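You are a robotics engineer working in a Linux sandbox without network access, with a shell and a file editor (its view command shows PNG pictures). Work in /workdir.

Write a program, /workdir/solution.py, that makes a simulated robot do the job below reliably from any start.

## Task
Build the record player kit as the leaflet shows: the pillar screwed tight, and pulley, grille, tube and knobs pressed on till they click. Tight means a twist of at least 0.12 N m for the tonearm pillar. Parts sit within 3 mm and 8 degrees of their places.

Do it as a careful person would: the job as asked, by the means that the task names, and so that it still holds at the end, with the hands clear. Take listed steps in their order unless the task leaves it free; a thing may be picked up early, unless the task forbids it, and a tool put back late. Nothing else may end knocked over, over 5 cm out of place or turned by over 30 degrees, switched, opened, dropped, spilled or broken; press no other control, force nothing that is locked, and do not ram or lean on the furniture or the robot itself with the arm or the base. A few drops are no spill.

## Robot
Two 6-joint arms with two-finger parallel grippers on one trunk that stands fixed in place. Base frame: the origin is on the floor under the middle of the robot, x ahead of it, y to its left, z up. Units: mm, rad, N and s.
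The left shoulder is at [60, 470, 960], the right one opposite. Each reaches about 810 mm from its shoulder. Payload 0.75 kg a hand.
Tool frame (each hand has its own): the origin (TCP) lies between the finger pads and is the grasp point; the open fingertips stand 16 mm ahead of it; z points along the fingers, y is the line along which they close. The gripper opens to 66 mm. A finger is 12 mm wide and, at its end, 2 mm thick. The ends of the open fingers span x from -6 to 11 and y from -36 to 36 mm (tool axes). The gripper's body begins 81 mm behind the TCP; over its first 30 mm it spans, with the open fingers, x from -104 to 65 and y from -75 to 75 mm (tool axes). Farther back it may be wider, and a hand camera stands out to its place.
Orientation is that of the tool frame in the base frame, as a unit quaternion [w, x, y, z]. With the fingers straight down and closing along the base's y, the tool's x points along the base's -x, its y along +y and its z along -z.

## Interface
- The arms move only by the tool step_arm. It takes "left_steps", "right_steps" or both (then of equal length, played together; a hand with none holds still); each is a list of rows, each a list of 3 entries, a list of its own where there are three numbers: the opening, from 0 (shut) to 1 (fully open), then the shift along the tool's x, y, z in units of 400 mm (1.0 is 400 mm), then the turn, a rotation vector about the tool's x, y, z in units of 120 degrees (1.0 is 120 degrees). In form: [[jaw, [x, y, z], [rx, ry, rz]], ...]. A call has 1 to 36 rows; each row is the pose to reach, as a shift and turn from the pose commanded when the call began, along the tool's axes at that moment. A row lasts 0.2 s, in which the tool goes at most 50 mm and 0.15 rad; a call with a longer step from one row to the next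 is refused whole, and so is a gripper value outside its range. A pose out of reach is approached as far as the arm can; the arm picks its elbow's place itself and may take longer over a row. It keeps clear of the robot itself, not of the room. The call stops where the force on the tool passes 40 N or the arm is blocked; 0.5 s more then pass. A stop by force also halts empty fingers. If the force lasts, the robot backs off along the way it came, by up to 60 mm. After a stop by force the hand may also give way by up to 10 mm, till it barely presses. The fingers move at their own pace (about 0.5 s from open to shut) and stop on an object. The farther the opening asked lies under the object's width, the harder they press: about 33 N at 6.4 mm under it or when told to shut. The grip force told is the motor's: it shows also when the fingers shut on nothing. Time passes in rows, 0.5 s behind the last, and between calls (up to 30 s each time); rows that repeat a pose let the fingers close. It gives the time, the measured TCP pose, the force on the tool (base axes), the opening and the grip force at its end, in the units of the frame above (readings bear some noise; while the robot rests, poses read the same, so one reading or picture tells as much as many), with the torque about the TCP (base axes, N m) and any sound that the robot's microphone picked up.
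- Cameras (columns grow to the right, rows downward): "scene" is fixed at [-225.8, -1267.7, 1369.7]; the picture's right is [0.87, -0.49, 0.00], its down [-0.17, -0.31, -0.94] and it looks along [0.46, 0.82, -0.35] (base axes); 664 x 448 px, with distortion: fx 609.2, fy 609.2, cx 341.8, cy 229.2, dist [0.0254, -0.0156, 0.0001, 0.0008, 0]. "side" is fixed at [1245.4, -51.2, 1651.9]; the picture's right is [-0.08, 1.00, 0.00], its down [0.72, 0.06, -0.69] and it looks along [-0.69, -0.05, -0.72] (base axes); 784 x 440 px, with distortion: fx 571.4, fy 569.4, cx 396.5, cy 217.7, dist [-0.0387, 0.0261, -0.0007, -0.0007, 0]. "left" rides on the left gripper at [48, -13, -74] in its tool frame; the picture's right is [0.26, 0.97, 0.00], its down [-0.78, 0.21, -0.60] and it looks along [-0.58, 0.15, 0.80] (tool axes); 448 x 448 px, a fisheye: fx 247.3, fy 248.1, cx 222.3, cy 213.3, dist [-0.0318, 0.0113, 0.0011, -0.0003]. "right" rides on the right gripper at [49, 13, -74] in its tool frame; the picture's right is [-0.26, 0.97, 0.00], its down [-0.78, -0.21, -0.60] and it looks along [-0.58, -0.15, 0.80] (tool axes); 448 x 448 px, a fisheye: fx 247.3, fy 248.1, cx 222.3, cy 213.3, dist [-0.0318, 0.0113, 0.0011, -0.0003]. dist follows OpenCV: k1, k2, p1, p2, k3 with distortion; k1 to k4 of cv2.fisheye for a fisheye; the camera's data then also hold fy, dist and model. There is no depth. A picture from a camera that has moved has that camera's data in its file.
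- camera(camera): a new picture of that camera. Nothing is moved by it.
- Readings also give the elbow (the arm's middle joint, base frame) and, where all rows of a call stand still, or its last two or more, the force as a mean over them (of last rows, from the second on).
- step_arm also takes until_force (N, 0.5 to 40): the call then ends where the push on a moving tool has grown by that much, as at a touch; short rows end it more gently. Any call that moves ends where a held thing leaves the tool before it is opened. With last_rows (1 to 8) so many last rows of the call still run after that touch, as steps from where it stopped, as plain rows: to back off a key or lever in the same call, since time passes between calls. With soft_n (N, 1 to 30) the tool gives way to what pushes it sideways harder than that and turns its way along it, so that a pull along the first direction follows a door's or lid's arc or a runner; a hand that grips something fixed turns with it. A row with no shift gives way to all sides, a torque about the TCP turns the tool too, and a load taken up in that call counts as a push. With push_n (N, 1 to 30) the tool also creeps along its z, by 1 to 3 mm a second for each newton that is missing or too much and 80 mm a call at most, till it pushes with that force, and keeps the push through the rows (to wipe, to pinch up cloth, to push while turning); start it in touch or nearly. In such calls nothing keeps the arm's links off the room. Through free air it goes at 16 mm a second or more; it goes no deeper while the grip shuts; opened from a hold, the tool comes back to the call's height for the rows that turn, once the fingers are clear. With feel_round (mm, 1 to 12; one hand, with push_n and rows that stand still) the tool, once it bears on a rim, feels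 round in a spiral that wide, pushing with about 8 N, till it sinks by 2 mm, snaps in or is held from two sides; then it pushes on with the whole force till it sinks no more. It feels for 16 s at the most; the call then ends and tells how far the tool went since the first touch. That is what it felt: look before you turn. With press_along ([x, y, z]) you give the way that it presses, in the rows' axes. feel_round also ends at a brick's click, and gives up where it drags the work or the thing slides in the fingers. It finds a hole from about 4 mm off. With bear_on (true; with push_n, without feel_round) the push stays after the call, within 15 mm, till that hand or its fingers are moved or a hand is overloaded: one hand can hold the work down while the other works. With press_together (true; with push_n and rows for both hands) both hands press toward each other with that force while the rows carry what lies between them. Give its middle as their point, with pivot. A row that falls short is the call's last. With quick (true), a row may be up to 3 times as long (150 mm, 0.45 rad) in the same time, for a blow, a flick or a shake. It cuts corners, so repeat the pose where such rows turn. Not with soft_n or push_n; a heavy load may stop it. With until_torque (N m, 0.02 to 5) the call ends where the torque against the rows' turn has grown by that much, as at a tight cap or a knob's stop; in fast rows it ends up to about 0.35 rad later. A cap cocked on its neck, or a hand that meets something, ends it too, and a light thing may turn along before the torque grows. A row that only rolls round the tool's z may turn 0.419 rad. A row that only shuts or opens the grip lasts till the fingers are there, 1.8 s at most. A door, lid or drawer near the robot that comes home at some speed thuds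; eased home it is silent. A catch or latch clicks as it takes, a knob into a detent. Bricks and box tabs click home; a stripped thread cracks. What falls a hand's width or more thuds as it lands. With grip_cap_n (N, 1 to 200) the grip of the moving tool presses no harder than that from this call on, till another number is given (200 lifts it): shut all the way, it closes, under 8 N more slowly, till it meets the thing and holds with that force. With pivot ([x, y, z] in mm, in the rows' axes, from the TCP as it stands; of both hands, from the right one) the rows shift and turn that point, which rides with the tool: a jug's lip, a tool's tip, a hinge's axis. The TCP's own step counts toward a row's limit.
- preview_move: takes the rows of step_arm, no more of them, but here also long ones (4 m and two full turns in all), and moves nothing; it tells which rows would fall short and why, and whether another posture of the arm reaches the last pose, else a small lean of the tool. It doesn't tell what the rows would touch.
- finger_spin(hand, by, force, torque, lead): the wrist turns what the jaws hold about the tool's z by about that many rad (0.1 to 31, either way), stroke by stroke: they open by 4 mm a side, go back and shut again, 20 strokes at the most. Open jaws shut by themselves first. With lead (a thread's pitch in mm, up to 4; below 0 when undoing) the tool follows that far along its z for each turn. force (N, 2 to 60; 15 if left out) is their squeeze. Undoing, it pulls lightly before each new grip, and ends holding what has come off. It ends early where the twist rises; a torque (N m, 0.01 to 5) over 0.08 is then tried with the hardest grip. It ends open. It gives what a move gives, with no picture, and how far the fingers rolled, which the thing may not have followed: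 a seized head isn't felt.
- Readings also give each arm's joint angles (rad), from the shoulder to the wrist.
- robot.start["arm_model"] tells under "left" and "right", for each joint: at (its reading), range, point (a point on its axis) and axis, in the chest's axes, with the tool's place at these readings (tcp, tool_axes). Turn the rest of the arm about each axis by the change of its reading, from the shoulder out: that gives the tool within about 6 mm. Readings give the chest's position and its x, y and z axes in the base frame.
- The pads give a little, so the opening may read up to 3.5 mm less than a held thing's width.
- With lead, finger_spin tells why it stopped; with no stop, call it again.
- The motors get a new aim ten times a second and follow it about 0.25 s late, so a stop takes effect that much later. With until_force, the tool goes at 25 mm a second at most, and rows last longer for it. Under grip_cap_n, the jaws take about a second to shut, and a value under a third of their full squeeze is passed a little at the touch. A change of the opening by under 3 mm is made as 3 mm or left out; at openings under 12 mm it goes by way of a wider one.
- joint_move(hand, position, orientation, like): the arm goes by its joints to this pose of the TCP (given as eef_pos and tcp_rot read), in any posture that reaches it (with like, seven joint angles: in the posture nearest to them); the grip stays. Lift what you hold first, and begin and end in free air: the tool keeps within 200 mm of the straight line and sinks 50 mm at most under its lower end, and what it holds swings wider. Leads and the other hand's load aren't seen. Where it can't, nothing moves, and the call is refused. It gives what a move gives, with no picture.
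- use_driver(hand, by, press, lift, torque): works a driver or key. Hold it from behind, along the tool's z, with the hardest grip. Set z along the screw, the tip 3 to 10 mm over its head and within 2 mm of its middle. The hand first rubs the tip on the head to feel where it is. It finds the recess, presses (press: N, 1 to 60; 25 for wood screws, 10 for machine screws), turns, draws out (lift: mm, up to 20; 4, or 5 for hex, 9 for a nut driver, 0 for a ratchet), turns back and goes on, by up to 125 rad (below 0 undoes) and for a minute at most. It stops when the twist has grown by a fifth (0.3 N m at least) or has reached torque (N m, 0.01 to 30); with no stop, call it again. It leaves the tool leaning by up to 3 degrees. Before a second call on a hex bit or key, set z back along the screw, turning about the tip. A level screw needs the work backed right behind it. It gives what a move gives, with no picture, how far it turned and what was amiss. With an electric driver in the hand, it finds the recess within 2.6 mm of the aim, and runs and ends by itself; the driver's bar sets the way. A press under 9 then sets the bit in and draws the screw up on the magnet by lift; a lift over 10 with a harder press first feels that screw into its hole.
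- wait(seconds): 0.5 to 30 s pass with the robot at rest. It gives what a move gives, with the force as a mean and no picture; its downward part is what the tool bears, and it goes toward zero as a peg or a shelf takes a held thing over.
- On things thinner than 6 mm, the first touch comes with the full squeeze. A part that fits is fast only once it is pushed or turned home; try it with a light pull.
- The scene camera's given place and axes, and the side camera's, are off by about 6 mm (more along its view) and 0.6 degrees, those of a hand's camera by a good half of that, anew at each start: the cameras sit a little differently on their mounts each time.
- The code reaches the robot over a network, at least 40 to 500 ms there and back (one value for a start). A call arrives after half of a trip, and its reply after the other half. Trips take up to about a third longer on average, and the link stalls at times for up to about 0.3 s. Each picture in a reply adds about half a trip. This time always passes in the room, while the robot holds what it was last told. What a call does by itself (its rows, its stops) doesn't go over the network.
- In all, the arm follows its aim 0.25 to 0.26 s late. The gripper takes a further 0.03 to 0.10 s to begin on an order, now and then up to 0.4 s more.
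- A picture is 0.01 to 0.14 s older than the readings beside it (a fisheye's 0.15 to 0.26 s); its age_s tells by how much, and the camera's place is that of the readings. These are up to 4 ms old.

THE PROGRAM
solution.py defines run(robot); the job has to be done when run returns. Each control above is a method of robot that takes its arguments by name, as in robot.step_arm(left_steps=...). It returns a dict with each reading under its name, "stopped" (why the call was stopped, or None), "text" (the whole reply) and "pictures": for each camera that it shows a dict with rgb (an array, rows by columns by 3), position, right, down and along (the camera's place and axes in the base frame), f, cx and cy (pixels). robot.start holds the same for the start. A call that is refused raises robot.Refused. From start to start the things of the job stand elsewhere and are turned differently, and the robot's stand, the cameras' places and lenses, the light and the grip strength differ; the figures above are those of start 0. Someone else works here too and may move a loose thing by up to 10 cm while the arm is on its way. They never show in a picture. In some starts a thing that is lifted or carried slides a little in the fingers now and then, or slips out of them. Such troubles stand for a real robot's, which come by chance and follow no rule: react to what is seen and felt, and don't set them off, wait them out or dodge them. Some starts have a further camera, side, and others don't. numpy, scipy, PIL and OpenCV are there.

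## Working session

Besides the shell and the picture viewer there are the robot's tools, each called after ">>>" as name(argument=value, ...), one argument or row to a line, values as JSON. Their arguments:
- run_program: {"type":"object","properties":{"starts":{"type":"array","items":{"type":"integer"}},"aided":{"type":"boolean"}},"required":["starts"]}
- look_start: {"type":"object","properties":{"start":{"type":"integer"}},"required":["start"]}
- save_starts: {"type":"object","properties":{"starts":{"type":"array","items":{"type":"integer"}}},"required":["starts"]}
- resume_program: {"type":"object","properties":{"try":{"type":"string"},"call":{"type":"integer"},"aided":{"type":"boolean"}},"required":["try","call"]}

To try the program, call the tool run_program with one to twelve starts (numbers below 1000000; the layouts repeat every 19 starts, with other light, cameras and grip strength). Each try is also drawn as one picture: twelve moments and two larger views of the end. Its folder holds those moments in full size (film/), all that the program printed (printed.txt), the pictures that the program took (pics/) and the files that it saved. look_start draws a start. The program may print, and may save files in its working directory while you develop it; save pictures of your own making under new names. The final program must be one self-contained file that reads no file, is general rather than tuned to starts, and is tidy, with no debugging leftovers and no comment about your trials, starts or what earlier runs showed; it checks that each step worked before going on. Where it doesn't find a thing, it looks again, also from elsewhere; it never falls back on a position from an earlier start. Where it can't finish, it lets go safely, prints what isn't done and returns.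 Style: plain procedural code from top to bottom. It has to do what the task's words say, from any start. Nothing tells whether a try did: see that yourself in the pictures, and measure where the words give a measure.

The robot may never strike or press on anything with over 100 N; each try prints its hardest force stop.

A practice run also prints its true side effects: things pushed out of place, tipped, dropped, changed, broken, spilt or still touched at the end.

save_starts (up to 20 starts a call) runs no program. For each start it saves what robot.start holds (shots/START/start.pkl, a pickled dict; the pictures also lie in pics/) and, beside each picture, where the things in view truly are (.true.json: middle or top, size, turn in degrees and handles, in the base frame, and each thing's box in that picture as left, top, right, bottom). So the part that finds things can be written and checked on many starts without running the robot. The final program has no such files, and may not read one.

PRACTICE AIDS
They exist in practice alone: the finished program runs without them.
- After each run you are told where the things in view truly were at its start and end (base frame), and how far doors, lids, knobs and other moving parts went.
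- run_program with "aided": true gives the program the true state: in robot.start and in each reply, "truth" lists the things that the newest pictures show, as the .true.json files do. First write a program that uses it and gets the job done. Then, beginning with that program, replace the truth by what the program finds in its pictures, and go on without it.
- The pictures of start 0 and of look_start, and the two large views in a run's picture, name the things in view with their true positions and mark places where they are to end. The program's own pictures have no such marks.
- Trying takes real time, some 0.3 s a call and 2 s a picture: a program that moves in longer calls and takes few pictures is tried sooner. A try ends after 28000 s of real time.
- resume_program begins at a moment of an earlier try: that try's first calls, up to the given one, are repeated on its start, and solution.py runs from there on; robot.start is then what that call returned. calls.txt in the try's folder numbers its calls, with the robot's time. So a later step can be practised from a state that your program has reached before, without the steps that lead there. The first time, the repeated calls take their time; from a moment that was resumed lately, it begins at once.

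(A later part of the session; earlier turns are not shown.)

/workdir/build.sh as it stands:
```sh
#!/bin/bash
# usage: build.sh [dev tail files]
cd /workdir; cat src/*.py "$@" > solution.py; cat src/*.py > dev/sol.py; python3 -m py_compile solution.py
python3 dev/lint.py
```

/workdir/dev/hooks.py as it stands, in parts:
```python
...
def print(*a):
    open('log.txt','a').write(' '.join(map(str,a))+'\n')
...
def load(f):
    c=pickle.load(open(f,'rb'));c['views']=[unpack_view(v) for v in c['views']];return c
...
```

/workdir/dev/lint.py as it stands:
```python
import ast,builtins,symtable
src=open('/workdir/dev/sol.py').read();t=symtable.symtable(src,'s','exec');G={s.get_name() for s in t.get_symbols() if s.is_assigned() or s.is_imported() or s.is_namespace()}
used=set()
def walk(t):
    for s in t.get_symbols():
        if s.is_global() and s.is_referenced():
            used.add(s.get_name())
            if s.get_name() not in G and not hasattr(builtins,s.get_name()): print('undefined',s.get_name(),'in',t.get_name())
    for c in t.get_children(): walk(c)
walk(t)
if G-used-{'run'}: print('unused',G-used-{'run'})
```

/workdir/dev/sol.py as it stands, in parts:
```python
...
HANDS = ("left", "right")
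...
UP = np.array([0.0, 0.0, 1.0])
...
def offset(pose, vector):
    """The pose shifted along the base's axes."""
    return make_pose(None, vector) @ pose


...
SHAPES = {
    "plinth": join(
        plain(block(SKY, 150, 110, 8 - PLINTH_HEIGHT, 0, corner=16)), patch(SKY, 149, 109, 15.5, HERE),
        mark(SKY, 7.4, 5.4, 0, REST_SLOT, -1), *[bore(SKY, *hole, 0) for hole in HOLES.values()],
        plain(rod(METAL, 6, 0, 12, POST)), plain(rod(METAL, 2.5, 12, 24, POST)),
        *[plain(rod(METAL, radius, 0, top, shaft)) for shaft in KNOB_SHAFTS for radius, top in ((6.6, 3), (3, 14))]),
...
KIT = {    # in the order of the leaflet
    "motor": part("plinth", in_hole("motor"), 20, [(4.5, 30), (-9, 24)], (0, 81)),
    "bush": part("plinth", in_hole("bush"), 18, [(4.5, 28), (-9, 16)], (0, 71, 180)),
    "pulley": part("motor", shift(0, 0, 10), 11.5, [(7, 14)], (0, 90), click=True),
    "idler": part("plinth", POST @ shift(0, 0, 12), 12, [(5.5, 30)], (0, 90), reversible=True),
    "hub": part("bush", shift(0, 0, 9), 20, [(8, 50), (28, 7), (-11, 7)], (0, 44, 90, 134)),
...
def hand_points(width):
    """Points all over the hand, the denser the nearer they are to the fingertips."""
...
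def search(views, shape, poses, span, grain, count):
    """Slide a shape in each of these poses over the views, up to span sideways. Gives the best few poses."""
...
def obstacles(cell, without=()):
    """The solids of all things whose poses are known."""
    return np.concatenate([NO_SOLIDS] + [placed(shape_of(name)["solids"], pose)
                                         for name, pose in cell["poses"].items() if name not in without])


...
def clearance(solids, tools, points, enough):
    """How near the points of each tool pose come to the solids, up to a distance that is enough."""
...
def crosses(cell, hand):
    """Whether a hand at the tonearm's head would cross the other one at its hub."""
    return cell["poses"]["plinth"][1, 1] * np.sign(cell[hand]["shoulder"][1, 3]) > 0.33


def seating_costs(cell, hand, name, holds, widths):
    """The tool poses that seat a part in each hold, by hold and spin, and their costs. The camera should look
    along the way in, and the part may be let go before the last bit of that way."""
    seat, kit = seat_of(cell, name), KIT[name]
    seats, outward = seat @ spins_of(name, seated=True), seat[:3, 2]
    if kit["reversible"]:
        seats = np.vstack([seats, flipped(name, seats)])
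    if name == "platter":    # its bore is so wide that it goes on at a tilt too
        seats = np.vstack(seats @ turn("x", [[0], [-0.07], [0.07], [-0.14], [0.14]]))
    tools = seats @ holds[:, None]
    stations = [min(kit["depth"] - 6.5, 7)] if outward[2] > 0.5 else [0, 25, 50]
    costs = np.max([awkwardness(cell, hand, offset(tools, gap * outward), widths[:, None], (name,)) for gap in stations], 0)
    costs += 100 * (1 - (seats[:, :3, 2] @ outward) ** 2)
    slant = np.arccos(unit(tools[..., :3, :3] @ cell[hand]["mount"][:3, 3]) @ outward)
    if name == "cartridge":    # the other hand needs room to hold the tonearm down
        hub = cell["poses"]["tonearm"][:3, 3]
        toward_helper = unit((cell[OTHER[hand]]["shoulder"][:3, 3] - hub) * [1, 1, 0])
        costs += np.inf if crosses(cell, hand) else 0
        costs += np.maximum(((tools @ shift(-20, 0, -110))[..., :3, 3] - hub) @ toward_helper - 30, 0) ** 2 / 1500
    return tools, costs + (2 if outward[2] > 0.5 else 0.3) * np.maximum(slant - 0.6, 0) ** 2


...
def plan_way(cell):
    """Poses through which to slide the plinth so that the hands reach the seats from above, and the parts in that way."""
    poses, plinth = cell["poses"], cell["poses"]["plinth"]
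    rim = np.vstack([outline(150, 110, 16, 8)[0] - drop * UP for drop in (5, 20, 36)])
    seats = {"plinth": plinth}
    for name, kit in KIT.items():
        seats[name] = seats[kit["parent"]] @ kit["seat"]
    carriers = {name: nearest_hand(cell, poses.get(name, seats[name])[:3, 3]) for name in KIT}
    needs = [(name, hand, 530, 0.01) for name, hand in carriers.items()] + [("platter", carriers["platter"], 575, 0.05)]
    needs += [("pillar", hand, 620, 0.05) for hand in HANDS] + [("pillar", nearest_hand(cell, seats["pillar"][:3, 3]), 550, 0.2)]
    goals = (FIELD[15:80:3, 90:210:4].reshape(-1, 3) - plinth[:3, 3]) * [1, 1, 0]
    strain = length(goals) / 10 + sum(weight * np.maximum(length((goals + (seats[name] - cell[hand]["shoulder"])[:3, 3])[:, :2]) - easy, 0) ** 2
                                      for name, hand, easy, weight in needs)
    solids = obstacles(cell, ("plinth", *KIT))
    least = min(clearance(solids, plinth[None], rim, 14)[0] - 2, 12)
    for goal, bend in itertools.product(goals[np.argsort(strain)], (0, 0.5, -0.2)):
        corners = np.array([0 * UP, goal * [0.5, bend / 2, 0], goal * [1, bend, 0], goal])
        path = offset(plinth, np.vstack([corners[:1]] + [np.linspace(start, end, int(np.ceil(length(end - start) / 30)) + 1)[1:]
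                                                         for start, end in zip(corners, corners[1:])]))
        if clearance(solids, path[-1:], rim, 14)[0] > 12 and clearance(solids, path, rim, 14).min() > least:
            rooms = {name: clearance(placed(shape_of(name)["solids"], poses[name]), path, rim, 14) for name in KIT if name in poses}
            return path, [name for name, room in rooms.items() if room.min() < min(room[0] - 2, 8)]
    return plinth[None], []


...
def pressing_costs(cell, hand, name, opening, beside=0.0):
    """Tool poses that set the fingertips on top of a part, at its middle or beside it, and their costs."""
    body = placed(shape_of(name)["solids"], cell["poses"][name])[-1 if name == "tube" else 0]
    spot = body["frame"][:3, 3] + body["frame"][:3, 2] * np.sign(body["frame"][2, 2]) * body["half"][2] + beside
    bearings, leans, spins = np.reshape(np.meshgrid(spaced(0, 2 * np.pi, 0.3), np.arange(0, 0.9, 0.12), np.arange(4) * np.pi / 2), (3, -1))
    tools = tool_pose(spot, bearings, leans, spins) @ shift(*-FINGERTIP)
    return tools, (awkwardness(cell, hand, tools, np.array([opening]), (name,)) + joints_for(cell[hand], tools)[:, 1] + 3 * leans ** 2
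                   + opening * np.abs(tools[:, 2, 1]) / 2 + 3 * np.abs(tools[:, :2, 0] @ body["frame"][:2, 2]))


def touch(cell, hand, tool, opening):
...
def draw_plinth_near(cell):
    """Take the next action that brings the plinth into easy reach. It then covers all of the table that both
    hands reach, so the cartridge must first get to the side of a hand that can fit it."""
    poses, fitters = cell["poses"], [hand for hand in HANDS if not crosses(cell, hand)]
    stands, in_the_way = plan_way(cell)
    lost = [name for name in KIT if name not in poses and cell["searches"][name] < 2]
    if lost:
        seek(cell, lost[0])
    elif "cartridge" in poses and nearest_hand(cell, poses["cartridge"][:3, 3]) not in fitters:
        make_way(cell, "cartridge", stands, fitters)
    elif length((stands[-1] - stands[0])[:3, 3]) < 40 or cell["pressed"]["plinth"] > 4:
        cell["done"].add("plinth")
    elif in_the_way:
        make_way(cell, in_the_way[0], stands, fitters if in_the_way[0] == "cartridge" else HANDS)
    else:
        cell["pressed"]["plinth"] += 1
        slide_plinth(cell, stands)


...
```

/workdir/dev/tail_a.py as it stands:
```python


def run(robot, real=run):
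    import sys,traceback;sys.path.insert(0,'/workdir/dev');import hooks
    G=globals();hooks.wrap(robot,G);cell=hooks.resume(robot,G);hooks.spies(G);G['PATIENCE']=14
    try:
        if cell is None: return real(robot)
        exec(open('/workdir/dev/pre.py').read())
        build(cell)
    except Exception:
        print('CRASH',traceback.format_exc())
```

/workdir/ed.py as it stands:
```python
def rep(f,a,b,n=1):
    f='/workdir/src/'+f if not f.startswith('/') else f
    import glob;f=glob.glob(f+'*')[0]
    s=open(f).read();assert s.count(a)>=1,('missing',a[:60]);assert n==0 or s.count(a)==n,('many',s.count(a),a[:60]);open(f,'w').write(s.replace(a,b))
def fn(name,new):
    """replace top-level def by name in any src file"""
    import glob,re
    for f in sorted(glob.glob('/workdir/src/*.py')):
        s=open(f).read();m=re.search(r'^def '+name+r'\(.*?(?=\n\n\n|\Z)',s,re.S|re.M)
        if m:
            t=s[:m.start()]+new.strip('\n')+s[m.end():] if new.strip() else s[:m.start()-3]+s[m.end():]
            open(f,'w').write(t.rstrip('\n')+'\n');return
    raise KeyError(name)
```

```bash
cd /workdir && python3 - <<'E'
from ed import *
fn('crosses','''def crossing_cost(cell, hand):
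    """How bad it is that a hand at the tonearm's head reaches past the other one at its hub."""
    past = KIT["cartridge"]["seat"][1, 3] * cell["poses"]["plinth"][1, 1] * -np.sign(cell[hand]["shoulder"][1, 3])
    return np.inf if past > 45 else max(past, 0) ** 2 / 300
''')
rep('60','''        costs += np.inf if crosses(cell, hand) else 0
''','''        costs += crossing_cost(cell, hand)
''')
rep('90','if not crosses(cell, hand)]','if np.isfinite(crossing_cost(cell, hand))]')
rep('70','''    """Tool poses that set the fingertips on top of a part, at its middle or beside it, and their costs."""''','''    """Tool poses that set the fingertips on top of a part, at its middle or beside it, and their costs.
    Close to its trunk the robot doesn't press hard."""''')
rep('70','''                   + opening * np.abs(tools[:, 2, 1]) / 2 + 3 * np.abs(tools[:, :2, 0] @ body["frame"][:2, 2]))''','''                   + opening * np.abs(tools[:, 2, 1]) / 2 + 3 * np.abs(tools[:, :2, 0] @ body["frame"][:2, 2])
                   - clearance(SHAPES["robot"]["solids"], offset(tools, -25 * UP), hand_points(opening), 30) / 12
                   + (crossing_cost(cell, hand) if name == "cartridge" else 0))''')
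rep('60','''    solids = obstacles(cell, ("plinth", *KIT))
''','''    strain += 0.05 * np.maximum(225 - goals[:, 0] - seats["knob 2"][0, 3], 0) ** 2    # the fingers need room beside the trunk
    solids = obstacles(cell, ("plinth", *KIT))
''')
E
./build.sh dev/tail_a.py; sed -i "s/G\['PATIENCE'\]=14/G['PATIENCE']=18/" dev/tail_a.py; ./build.sh dev/tail_a.py; cd dev; export OMP_NUM_THREADS=1; cat > t28.py <<'E'
from dv import *
import hooks,sol,time,re
np.set_printoptions(precision=0,suppress=True,linewidth=200)
for d in sorted(glob.glob('../runs/04[45]_*')):
    L=open(f'{d}/log.txt').read();n=re.search(r'== plinth: call (\d+)',L)[1];c=hooks.load(f'{d}/ck{n}.pkl');s,w=plan_way(c)
    print(d[-4:],c['poses']['plinth'][:2,3],s[-1,:2,3],w,re.search(r'goal \[.*?\]',L)[0],[round(crossing_cost(c,h),1) for h in HANDS])
E
python3 t28.py
```

```text
1918 [503. -38.] [344. -16.] [] goal [344. -16.] [0.0, inf]
5700 [552.  71.] [296.  48.] [] goal [296.  48.] [np.float64(0.0), 0.0]
5701 [557. -12.] [296. -32.] [] goal [296. -32.] [0.0, np.float64(0.0)]
5702 [542.  13.] [344. -48.] [] goal [344. -48.] [inf, 0.0]
5703 [551. -30.] [308. -32.] ['counterweight'] goal [308. -32.] [0.0, np.float64(0.1)]
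5704 [484.   5.] [356. -16.] [] goal [356. -16.] [0.0, inf]
5705 [547.  63.] [296.  48.] [] goal [296.  48.] [0.0, np.float64(0.0)]
5706 [483. -27.] [356.   0.] [] goal [356.   0.] [0.0, inf]
5716 [554.  17.] [296.   0.] ['motor'] goal [296.   0.] [0.0, np.float64(0.0)]
5718 [503. -38.] [344. -16.] [] goal [344. -16.] [0.0, inf]
7602 [542.  13.] [344. -48.] [] goal [344. -48.] [inf, 0.0]
7604 [484.   5.] [356. -16.] [] goal [356. -16.] [0.0, inf]
7606 [484. -27.] [356.   0.] [] goal [356.   0.] [0.0, inf]
7607 [476. -37.] [344. -16.] [] goal [344. -16.] [0.0, inf]
7609 [533.  67.] [320.  64.] [] goal [320.  64.] [np.float64(2.2), 0.0]
7610 [455. -21.] [356. -48.] [] goal [356. -48.] [inf, 0.0]
7611 [555.  75.] [296.  48.] [] goal [296.  48.] [np.float64(0.0), 0.0]
7613 [553. -18.] [296. -32.] [] goal [296. -32.] [0.0, np.float64(0.0)]
7615 [551.  18.] [296.   0.] [] goal [296.   0.] [0.0, np.float64(0.0)]
7618 [504. -39.] [344. -16.] [] goal [344. -16.] [0.0, inf]
```

```bash
cd /workdir && python3 - <<'E'
from ed import *
rep('60','''    strain += 0.05 * np.maximum(225 - goals[:, 0] - seats["knob 2"][0, 3], 0) ** 2    # the fingers need room beside the trunk
''','')
E
./build.sh dev/tail_a.py; rm -rf runs/039_* runs/04[012]_*
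```

```text
(no output)
```

>>> run_program(
  starts=[9504,9506,9507,9518,9500,9503,9508,9512,9514,9517],
  aided=true,
)

```text
start 9504: the program ran to its end; ended at 1541 s after 1154 calls; force stops 3, the hardest at 40 N; side effects: player platter is still touched; picture: runs/046_start9504/film.png
truly, at the start (base frame, mm): player plinth middle [482.0, 3.0, 772.0], turned -170.0 degrees; brass bearing bush middle [442.0, 507.0, 753.0], turned -71.0 degrees; small motor middle [479.0, 177.0, 755.0], turned -7.0 degrees; rubber idler wheel middle [515.0, -383.0, 751.0], turned -90.0 degrees; drive hub middle [370.0, 351.0, 765.0], turned -109.0 degrees; turntable platter middle [600.0, 330.0, 765.0], turned 0.0 degrees; singles adapter middle [444.0, -404.0, 751.0], turned -160.0 degrees; forked arm rest middle [590.0, -260.0, 782.0], turned -90.0 degrees; tonearm middle [547.0, -195.0, 764.0], turned -90.0 degrees; counterweight middle [550.0, -256.0, 758.0], turned -177.0 degrees; pickup cartridge middle [535.0, -319.0, 758.0], turned 159.0 degrees; small speaker middle [665.0, -383.0, 758.0], turned -90.0 degrees; motor pulley middle [564.0, -156.0, 747.0], turned 104.0 degrees; tonearm pillar middle [583.0, -353.0, 770.0], turned 9.0 degrees; speaker grille middle [590.0, -383.0, 753.0], turned -90.0 degrees; amplifier tube middle [760.0, -392.0, 751.0], turned -41.0 degrees
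truly, at the end (base frame, mm): player plinth middle [438.0, 4.0, 772.0], turned -169.0 degrees; brass bearing bush middle [491.0, 14.0, 783.0], turned -20.0 degrees; small motor middle [533.0, 60.0, 781.0], turned 0.0 degrees; rubber idler wheel middle [524.0, 39.0, 798.0], turned -109.0 degrees; drive hub middle [490.0, 12.0, 806.0], turned 46.0 degrees; turntable platter middle [598.0, 331.0, 834.0], turned 0.0 degrees; singles adapter middle [444.0, -404.0, 751.0], turned -160.0 degrees; forked arm rest middle [590.0, -260.0, 782.0], turned -90.0 degrees; tonearm middle [547.0, -195.0, 764.0], turned -90.0 degrees; counterweight middle [550.0, -256.0, 758.0], turned -177.0 degrees; pickup cartridge middle [280.0, 215.0, 748.0], turned 156.0 degrees; small speaker middle [665.0, -383.0, 758.0], turned -90.0 degrees; motor pulley middle [533.0, 60.0, 797.0], turned 146.0 degrees; tonearm pillar middle [583.0, -353.0, 770.0], turned 9.0 degrees; speaker grille middle [590.0, -383.0, 753.0], turned -90.0 degrees; amplifier tube middle [760.0, -392.0, 751.0], turned -41.0 degrees

start 9506: the program ran to its end; ended at 1100 s after 731 calls; force stops 0; side effects: player platter is still touched; picture: runs/046_start9506/film.png
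truly, at the start (base frame, mm): player plinth middle [479.0, -19.0, 772.0], turned 167.0 degrees; brass bearing bush middle [470.0, 212.0, 759.0], turned -88.0 degrees; small motor middle [413.0, 131.0, 755.0], turned -136.0 degrees; rubber idler wheel middle [515.0, -433.0, 751.0], turned -90.0 degrees; drive hub middle [462.0, 326.0, 770.0], turned 166.0 degrees; turntable platter middle [600.0, 280.0, 765.0], turned 0.0 degrees; singles adapter middle [412.0, -236.0, 751.0], turned 78.0 degrees; forked arm rest middle [590.0, -310.0, 782.0], turned -90.0 degrees; tonearm middle [547.0, -245.0, 764.0], turned -90.0 degrees; counterweight middle [650.0, -337.0, 758.0], turned 140.0 degrees; pickup cartridge middle [541.0, -364.0, 758.0], turned -115.0 degrees; small speaker middle [674.0, -406.0, 758.0], turned 21.0 degrees; motor pulley middle [714.0, -333.0, 747.0], turned 89.0 degrees; tonearm pillar middle [636.0, -296.0, 757.0], turned -79.0 degrees; speaker grille middle [590.0, -433.0, 753.0], turned -90.0 degrees; amplifier tube middle [743.0, -289.0, 751.0], turned 168.0 degrees
truly, at the end (base frame, mm): player plinth middle [363.0, -27.0, 772.0], turned 165.0 degrees; brass bearing bush middle [416.0, -42.0, 777.0], turned 124.0 degrees; small motor middle [473.0, -19.0, 781.0], turned -115.0 degrees; rubber idler wheel middle [456.0, -34.0, 798.0], turned 24.0 degrees; drive hub middle [416.0, -42.0, 800.0], turned 85.0 degrees; turntable platter middle [598.0, 280.0, 833.0], turned -1.0 degrees; singles adapter middle [412.0, -236.0, 751.0], turned 78.0 degrees; forked arm rest middle [590.0, -310.0, 782.0], turned -90.0 degrees; tonearm middle [547.0, -245.0, 764.0], turned -90.0 degrees; counterweight middle [650.0, -337.0, 758.0], turned 140.0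 degrees; pickup cartridge middle [284.0, 252.0, 748.0], turned 114.0 degrees; small speaker middle [674.0, -406.0, 758.0], turned 21.0 degrees; motor pulley middle [473.0, -19.0, 797.0], turned -158.0 degrees; tonearm pillar middle [636.0, -296.0, 757.0], turned -79.0 degrees; speaker grille middle [590.0, -433.0, 753.0], turned -90.0 degrees; amplifier tube middle [743.0, -289.0, 751.0], turned 168.0 degrees

start 9507: the program ran to its end; ended at 1044 s after 746 calls; force stops 1, the hardest at 40 N; side effects: player platter is still touched; picture: runs/046_start9507/film.png
truly, at the start (base frame, mm): player plinth middle [476.0, -34.0, 772.0], turned -174.0 degrees; brass bearing bush middle [502.0, 162.0, 759.0], turned 85.0 degrees; small motor middle [363.0, 219.0, 755.0], turned 101.0 degrees; rubber idler wheel middle [725.0, -335.0, 745.0], turned -46.0 degrees; drive hub middle [356.0, 308.0, 762.0], turned -52.0 degrees; turntable platter middle [600.0, 280.0, 765.0], turned 0.0 degrees; singles adapter middle [405.0, -467.0, 750.0], turned -104.0 degrees; forked arm rest middle [590.0, -310.0, 782.0], turned -90.0 degrees; tonearm middle [547.0, -245.0, 764.0], turned -90.0 degrees; counterweight middle [687.0, -255.0, 758.0], turned -56.0 degrees; pickup cartridge middle [705.0, -152.0, 748.0], turned 15.0 degrees; small speaker middle [665.0, -433.0, 758.0], turned -90.0 degrees; motor pulley middle [538.0, -382.0, 753.0], turned 32.0 degrees; tonearm pillar middle [626.0, -290.0, 757.0], turned -139.0 degrees; speaker grille middle [590.0, -433.0, 753.0], turned -90.0 degrees; amplifier tube middle [629.0, -359.0, 756.0], turned -168.0 degrees
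truly, at the end (base frame, mm): player plinth middle [332.0, 6.0, 772.0], turned 175.0 degrees; brass bearing bush middle [387.0, 1.0, 777.0], turned 58.0 degrees; small motor middle [440.0, 33.0, 781.0], turned -144.0 degrees; rubber idler wheel middle [426.0, 16.0, 798.0], turned 4.0 degrees; drive hub middle [386.0, 1.0, 800.0], turned -68.0 degrees; turntable platter middle [597.0, 281.0, 833.0], turned 0.0 degrees; singles adapter middle [405.0, -467.0, 750.0], turned -104.0 degrees; forked arm rest middle [590.0, -310.0, 782.0], turned -90.0 degrees; tonearm middle [547.0, -245.0, 764.0], turned -90.0 degrees; counterweight middle [687.0, -255.0, 758.0], turned -56.0 degrees; pickup cartridge middle [265.0, 184.0, 748.0], turned 113.0 degrees; small speaker middle [665.0, -433.0, 758.0], turned -90.0 degrees; motor pulley middle [440.0, 33.0, 797.0], turned -111.0 degrees; tonearm pillar middle [626.0, -290.0, 757.0], turned -139.0 degrees; speaker grille middle [590.0, -433.0, 753.0], turned -90.0 degrees; amplifier tube middle [629.0, -359.0, 756.0], turned -168.0 degrees

start 9518: the program ran to its end; ended at 1110 s after 774 calls; force stops 0; side effects: player platter is still touched; picture: runs/046_start9518/film.png
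truly, at the start (base frame, mm): player plinth middle [506.0, -33.0, 772.0], turned 176.0 degrees; brass bearing bush middle [693.0, 166.0, 759.0], turned 160.0 degrees; small motor middle [488.0, 169.0, 766.0], turned 123.0 degrees; rubber idler wheel middle [510.0, -407.0, 751.0], turned -174.0 degrees; drive hub middle [449.0, 287.0, 777.0], turned -91.0 degrees; turntable platter middle [609.0, 284.0, 765.0], turned -1.0 degrees; singles adapter middle [440.0, -433.0, 751.0], turned -90.0 degrees; forked arm rest middle [590.0, -310.0, 782.0], turned -90.0 degrees; tonearm middle [547.0, -245.0, 764.0], turned -90.0 degrees; counterweight middle [679.0, -241.0, 758.0], turned 114.0 degrees; pickup cartridge middle [677.0, -286.0, 758.0], turned -11.0 degrees; small speaker middle [665.0, -433.0, 758.0], turned -90.0 degrees; motor pulley middle [555.0, -333.0, 753.0], turned 177.0 degrees; tonearm pillar middle [549.0, -292.0, 757.0], turned 2.0 degrees; speaker grille middle [590.0, -433.0, 753.0], turned -90.0 degrees; amplifier tube middle [692.0, -330.0, 757.0], turned -113.0 degrees
truly, at the end (base frame, mm): player plinth middle [354.0, -13.0, 772.0], turned 169.0 degrees; brass bearing bush middle [408.0, -24.0, 777.0], turned -162.0 degrees; small motor middle [464.0, 1.0, 781.0], turned -177.0 degrees; rubber idler wheel middle [447.0, -14.0, 798.0], turned -17.0 degrees; drive hub middle [408.0, -25.0, 800.0], turned -84.0 degrees; turntable platter middle [606.0, 286.0, 835.0], turned -1.0 degrees; singles adapter middle [440.0, -433.0, 751.0], turned -90.0 degrees; forked arm rest middle [590.0, -310.0, 782.0], turned -90.0 degrees; tonearm middle [547.0, -245.0, 764.0], turned -90.0 degrees; counterweight middle [678.0, -239.0, 758.0], turned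 114.0 degrees; pickup cartridge middle [296.0, 236.0, 748.0], turned -20.0 degrees; small speaker middle [665.0, -433.0, 758.0], turned -90.0 degrees; motor pulley middle [464.0, 1.0, 797.0], turned 160.0 degrees; tonearm pillar middle [543.0, -287.0, 757.0], turned 137.0 degrees; speaker grille middle [590.0, -433.0, 753.0], turned -90.0 degrees; amplifier tube middle [690.0, -329.0, 757.0], turned 168.0 degrees

start 9500: the program ran to its end; ended at 939 s after 668 calls; force stops 0; side effects: player platter is still touched; picture: runs/046_start9500/film.png
truly, at the start (base frame, mm): player plinth middle [550.0, 70.0, 772.0], turned -90.0 degrees; brass bearing bush middle [514.0, 237.0, 752.0], turned -27.0 degrees; small motor middle [443.0, 231.0, 755.0], turned -3.0 degrees; rubber idler wheel middle [511.0, -314.0, 751.0], turned -91.0 degrees; drive hub middle [447.0, 339.0, 770.0], turned 48.0 degrees; turntable platter middle [600.0, 380.0, 765.0], turned 0.0 degrees; singles adapter middle [440.0, -333.0, 751.0], turned -90.0 degrees; forked arm rest middle [590.0, -210.0, 782.0], turned -90.0 degrees; tonearm middle [547.0, -145.0, 764.0], turned -90.0 degrees; counterweight middle [519.0, -92.0, 749.0], turned -11.0 degrees; pickup cartridge middle [569.0, -262.0, 758.0], turned -180.0 degrees; small speaker middle [724.0, -314.0, 755.0], turned 152.0 degrees; motor pulley middle [623.0, -220.0, 753.0], turned 31.0 degrees; tonearm pillar middle [690.0, -221.0, 757.0], turned 114.0 degrees; speaker grille middle [590.0, -333.0, 753.0], turned -90.0 degrees; amplifier tube middle [681.0, -155.0, 756.0], turned 51.0 degrees
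truly, at the end (base frame, mm): player plinth middle [290.0, 40.0, 772.0], turned -91.0 degrees; small motor middle [255.0, 146.0, 781.0], turned -60.0 degrees; rubber idler wheel middle [274.0, 133.0, 798.0], turned -171.0 degrees; drive hub middle [290.0, 95.0, 800.0], turned -79.0 degrees; turntable platter middle [598.0, 381.0, 835.0], turned 0.0 degrees; singles adapter middle [440.0, -333.0, 751.0], turned -90.0 degrees; forked arm rest middle [590.0, -210.0, 782.0], turned -90.0 degrees; tonearm middle [547.0, -145.0, 764.0], turned -90.0 degrees; counterweight middle [519.0, -95.0, 749.0], turned -10.0 degrees; pickup cartridge middle [569.0, -262.0, 758.0], turned -180.0 degrees; small speaker middle [724.0, -314.0, 755.0], turned 152.0 degrees; motor pulley middle [255.0, 146.0, 797.0], turned 63.0 degrees; tonearm pillar middle [690.0, -221.0, 757.0], turned 111.0 degrees; speaker grille middle [590.0, -333.0, 753.0], turned -90.0 degrees; amplifier tube middle [681.0, -155.0, 757.0], turned 51.0 degrees; ribbed knob middle [396.0, -125.0, 753.0], turned -22.0 degrees

start 9503: the program ran to its end; ended at 1317 s after 785 calls; force stops 0; side effects: player platter is still touched; picture: runs/046_start9503/film.png
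truly, at the start (base frame, mm): player plinth middle [550.0, -26.0, 772.0], turned -92.0 degrees; brass bearing bush middle [506.0, 450.0, 753.0], turned 101.0 degrees; small motor middle [370.0, 360.0, 755.0], turned 51.0 degrees; rubber idler wheel middle [721.0, -400.0, 745.0], turned 37.0 degrees; drive hub middle [470.0, 236.0, 770.0], turned -71.0 degrees; turntable platter middle [600.0, 280.0, 765.0], turned 0.0 degrees; singles adapter middle [410.0, -387.0, 751.0], turned 113.0 degrees; forked arm rest middle [590.0, -310.0, 782.0], turned -90.0 degrees; tonearm middle [547.0, -245.0, 764.0], turned -90.0 degrees; counterweight middle [553.0, -190.0, 752.0], turned -98.0 degrees; pickup cartridge middle [535.0, -361.0, 758.0], turned 10.0 degrees; small speaker middle [652.0, -392.0, 757.0], turned -10.0 degrees; motor pulley middle [520.0, -279.0, 753.0], turned 34.0 degrees; tonearm pillar middle [718.0, -289.0, 751.0], turned -1.0 degrees; speaker grille middle [564.0, -425.0, 753.0], turned 117.0 degrees; amplifier tube middle [705.0, -342.0, 755.0], turned -30.0 degrees
truly, at the end (base frame, mm): player plinth middle [288.0, -25.0, 772.0], turned -91.0 degrees; brass bearing bush middle [289.0, 30.0, 777.0], turned 2.0 degrees; small motor middle [253.0, 81.0, 781.0], turned 12.0 degrees; rubber idler wheel middle [272.0, 67.0, 798.0], turned 174.0 degrees; drive hub middle [288.0, 30.0, 800.0], turned -33.0 degrees; turntable platter middle [597.0, 281.0, 834.0], turned 0.0 degrees; singles adapter middle [410.0, -387.0, 751.0], turned 113.0 degrees; forked arm rest middle [590.0, -310.0, 782.0], turned -90.0 degrees; tonearm middle [547.0, -245.0, 764.0], turned -90.0 degrees; counterweight middle [551.0, -201.0, 752.0], turned 90.0 degrees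; pickup cartridge middle [535.0, -361.0, 758.0], turned 10.0 degrees; small speaker middle [652.0, -392.0, 757.0], turned -10.0 degrees; motor pulley middle [253.0, 81.0, 797.0], turned 102.0 degrees; tonearm pillar middle [718.0, -289.0, 751.0], turned -1.0 degrees; speaker grille middle [564.0, -425.0, 753.0], turned 117.0 degrees; amplifier tube middle [711.0, -333.0, 754.0], turned 51.0 degrees

start 9508: the program ran to its end; ended at 1015 s after 708 calls; force stops 0; side effects: player platter is still touched; picture: runs/046_start9508/film.png
truly, at the start (base frame, mm): player plinth middle [550.0, 120.0, 772.0], turned -90.0 degrees; brass bearing bush middle [524.0, 535.0, 759.0], turned -157.0 degrees; small motor middle [364.0, 504.0, 755.0], turned -111.0 degrees; rubber idler wheel middle [507.0, -263.0, 751.0], turned -118.0 degrees; drive hub middle [462.0, 445.0, 770.0], turned 126.0 degrees; turntable platter middle [602.0, 413.0, 765.0], turned 0.0 degrees; singles adapter middle [440.0, -283.0, 751.0], turned -90.0 degrees; forked arm rest middle [590.0, -160.0, 782.0], turned -90.0 degrees; tonearm middle [522.0, -77.0, 755.0], turned -106.0 degrees; counterweight middle [546.0, -135.0, 758.0], turned 53.0 degrees; pickup cartridge middle [590.0, -220.0, 760.0], turned -90.0 degrees; small speaker middle [722.0, -235.0, 751.0], turned 73.0 degrees; motor pulley middle [533.0, -205.0, 753.0], turned 32.0 degrees; tonearm pillar middle [687.0, -119.0, 757.0], turned 36.0 degrees; speaker grille middle [590.0, -283.0, 753.0], turned -90.0 degrees; amplifier tube middle [672.0, -57.0, 754.0], turned 74.0 degrees
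truly, at the end (base frame, mm): player plinth middle [291.0, 88.0, 772.0], turned -90.0 degrees; brass bearing bush middle [291.0, 144.0, 777.0], turned 136.0 degrees; small motor middle [256.0, 194.0, 781.0], turned -74.0 degrees; rubber idler wheel middle [275.0, 181.0, 798.0], turned -94.0 degrees; drive hub middle [291.0, 144.0, 800.0], turned 179.0 degrees; turntable platter middle [598.0, 413.0, 833.0], turned 0.0 degrees; singles adapter middle [440.0, -283.0, 751.0], turned -90.0 degrees; forked arm rest middle [590.0, -160.0, 782.0], turned -90.0 degrees; tonearm middle [522.0, -77.0, 755.0], turned -106.0 degrees; counterweight middle [546.0, -135.0, 758.0], turned 53.0 degrees; pickup cartridge middle [590.0, -220.0, 760.0], turned -90.0 degrees; small speaker middle [722.0, -235.0, 751.0], turned 73.0 degrees; motor pulley middle [256.0, 194.0, 797.0], turned 117.0 degrees; tonearm pillar middle [687.0, -119.0, 758.0], turned 36.0 degrees; speaker grille middle [590.0, -283.0, 753.0], turned -90.0 degrees; amplifier tube middle [672.0, -57.0, 754.0], turned 74.0 degrees

start 9512: the program ran to its end; ended at 853 s after 588 calls; force stops 0; side effects: player platter is still touched; picture: runs/046_start9512/film.png
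truly, at the start (base frame, mm): player plinth middle [550.0, 20.0, 772.0], turned -90.0 degrees; brass bearing bush middle [464.0, 416.0, 759.0], turned 160.0 degrees; small motor middle [449.0, 243.0, 767.0], turned -84.0 degrees; rubber idler wheel middle [515.0, -383.0, 751.0], turned -90.0 degrees; drive hub middle [436.0, 360.0, 770.0], turned 154.0 degrees; turntable platter middle [599.0, 344.0, 765.0], turned 6.0 degrees; singles adapter middle [454.0, -393.0, 751.0], turned 19.0 degrees; forked arm rest middle [590.0, -260.0, 782.0], turned -90.0 degrees; tonearm middle [547.0, -195.0, 764.0], turned -90.0 degrees; counterweight middle [671.0, -173.0, 758.0], turned -147.0 degrees; pickup cartridge middle [625.0, -240.0, 758.0], turned 169.0 degrees; small speaker middle [665.0, -383.0, 758.0], turned -90.0 degrees; motor pulley middle [515.0, -320.0, 753.0], turned -90.0 degrees; tonearm pillar middle [595.0, -149.0, 751.0], turned 80.0 degrees; speaker grille middle [590.0, -383.0, 753.0], turned -90.0 degrees; amplifier tube middle [563.0, -307.0, 757.0], turned 56.0 degrees
truly, at the end (base frame, mm): player plinth middle [403.0, 8.0, 772.0], turned -90.0 degrees; brass bearing bush middle [402.0, 63.0, 777.0], turned 125.0 degrees; small motor middle [367.0, 113.0, 781.0], turned -13.0 degrees; rubber idler wheel middle [386.0, 100.0, 798.0], turned -180.0 degrees; drive hub middle [403.0, 63.0, 800.0], turned 90.0 degrees; turntable platter middle [598.0, 345.0, 834.0], turned 6.0 degrees; singles adapter middle [454.0, -393.0, 751.0], turned 19.0 degrees; forked arm rest middle [590.0, -260.0, 782.0], turned -90.0 degrees; tonearm middle [547.0, -195.0, 764.0], turned -90.0 degrees; counterweight middle [669.0, -174.0, 758.0], turned -147.0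 degrees; pickup cartridge middle [625.0, -240.0, 758.0], turned 169.0 degrees; small speaker middle [665.0, -383.0, 758.0], turned -90.0 degrees; motor pulley middle [367.0, 113.0, 797.0], turned 16.0 degrees; tonearm pillar middle [595.0, -149.0, 751.0], turned 80.0 degrees; speaker grille middle [590.0, -383.0, 753.0], turned -90.0 degrees; amplifier tube middle [562.0, -306.0, 757.0], turned 135.0 degrees

start 9514: the program ran to its end; ended at 979 s after 682 calls; force stops 0; side effects: player platter is still touched; picture: runs/046_start9514/film.png
truly, at the start (base frame, mm): player plinth middle [550.0, -30.0, 772.0], turned -90.0 degrees; brass bearing bush middle [387.0, 363.0, 752.0], turned 116.0 degrees; small motor middle [495.0, 137.0, 761.0], turned -105.0 degrees; rubber idler wheel middle [508.0, -407.0, 751.0], turned -84.0 degrees; drive hub middle [372.0, 214.0, 764.0], turned 112.0 degrees; turntable platter middle [600.0, 280.0, 765.0], turned 0.0 degrees; singles adapter middle [443.0, -420.0, 751.0], turned 90.0 degrees; forked arm rest middle [590.0, -310.0, 782.0], turned -90.0 degrees; tonearm middle [547.0, -245.0, 764.0], turned -90.0 degrees; counterweight middle [633.0, -322.0, 758.0], turned -99.0 degrees; pickup cartridge middle [620.0, -194.0, 751.0], turned 69.0 degrees; small speaker middle [665.0, -433.0, 758.0], turned -90.0 degrees; motor pulley middle [545.0, -205.0, 747.0], turned -76.0 degrees; tonearm pillar middle [716.0, -384.0, 755.0], turned -50.0 degrees; speaker grille middle [590.0, -433.0, 753.0], turned -90.0 degrees; amplifier tube middle [521.0, -268.0, 756.0], turned 120.0 degrees
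truly, at the end (base frame, mm): player plinth middle [303.0, -44.0, 772.0], turned -88.0 degrees; brass bearing bush middle [301.0, 11.0, 777.0], turned 42.0 degrees; small motor middle [264.0, 60.0, 781.0], turned 155.0 degrees; rubber idler wheel middle [283.0, 48.0, 798.0], turned -46.0 degrees; drive hub middle [301.0, 11.0, 800.0], turned 17.0 degrees; turntable platter middle [596.0, 283.0, 833.0], turned 1.0 degrees; singles adapter middle [443.0, -420.0, 751.0], turned 90.0 degrees; forked arm rest middle [590.0, -310.0, 782.0], turned -90.0 degrees; tonearm middle [547.0, -245.0, 764.0], turned -90.0 degrees; counterweight middle [633.0, -322.0, 758.0], turned -99.0 degrees; pickup cartridge middle [620.0, -194.0, 751.0], turned 69.0 degrees; small speaker middle [665.0, -433.0, 758.0], turned -90.0 degrees; motor pulley middle [264.0, 60.0, 797.0], turned -40.0 degrees; tonearm pillar middle [716.0, -384.0, 755.0], turned -50.0 degrees; speaker grille middle [590.0, -433.0, 753.0], turned -90.0 degrees; amplifier tube middle [521.0, -268.0, 756.0], turned 120.0 degrees

start 9517: the program ran to its end; ended at 1195 s after 810 calls; force stops 0; side effects: player platter is still touched; picture: runs/046_start9517/film.png
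truly, at the start (base frame, mm): player plinth middle [550.0, -30.0, 772.0], turned -90.0 degrees; brass bearing bush middle [404.0, 379.0, 759.0], turned -4.0 degrees; small motor middle [638.0, 137.0, 761.0], turned -13.0 degrees; rubber idler wheel middle [515.0, -433.0, 751.0], turned -90.0 degrees; drive hub middle [432.0, 324.0, 770.0], turned -160.0 degrees; turntable platter middle [591.0, 282.0, 765.0], turned 3.0 degrees; singles adapter middle [406.0, -468.0, 750.0], turned -165.0 degrees; forked arm rest middle [590.0, -310.0, 782.0], turned -90.0 degrees; tonearm middle [560.0, -248.0, 757.0], turned -110.0 degrees; counterweight middle [515.0, -309.0, 758.0], turned -90.0 degrees; pickup cartridge middle [715.0, -310.0, 750.0], turned 151.0 degrees; small speaker middle [665.0, -433.0, 758.0], turned -90.0 degrees; tonearm pillar middle [550.0, -352.0, 758.0], turned 141.0 degrees; speaker grille middle [590.0, -433.0, 753.0], turned -90.0 degrees; amplifier tube middle [670.0, -335.0, 757.0], turned 47.0 degrees; ribbed knob middle [395.0, -272.0, 752.0], turned -140.0 degrees
truly, at the end (base frame, mm): player plinth middle [305.0, -25.0, 772.0], turned -86.0 degrees; brass bearing bush middle [301.0, 30.0, 777.0], turned -56.0 degrees; small motor middle [262.0, 76.0, 781.0], turned 94.0 degrees; rubber idler wheel middle [281.0, 66.0, 798.0], turned -2.0 degrees; drive hub middle [301.0, 30.0, 800.0], turned -114.0 degrees; turntable platter middle [585.0, 285.0, 833.0], turned 2.0 degrees; singles adapter middle [406.0, -468.0, 750.0], turned -165.0 degrees; forked arm rest middle [590.0, -310.0, 782.0], turned -90.0 degrees; tonearm middle [560.0, -248.0, 757.0], turned -110.0 degrees; counterweight middle [515.0, -309.0, 758.0], turned -90.0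 degrees; pickup cartridge middle [715.0, -310.0, 750.0], turned 151.0 degrees; small speaker middle [665.0, -433.0, 758.0], turned -90.0 degrees; motor pulley middle [262.0, 76.0, 797.0], turned -156.0 degrees; tonearm pillar middle [550.0, -352.0, 758.0], turned 141.0 degrees; speaker grille middle [590.0, -433.0, 753.0], turned -90.0 degrees; amplifier tube middle [670.0, -335.0, 757.0], turned 47.0 degrees
```

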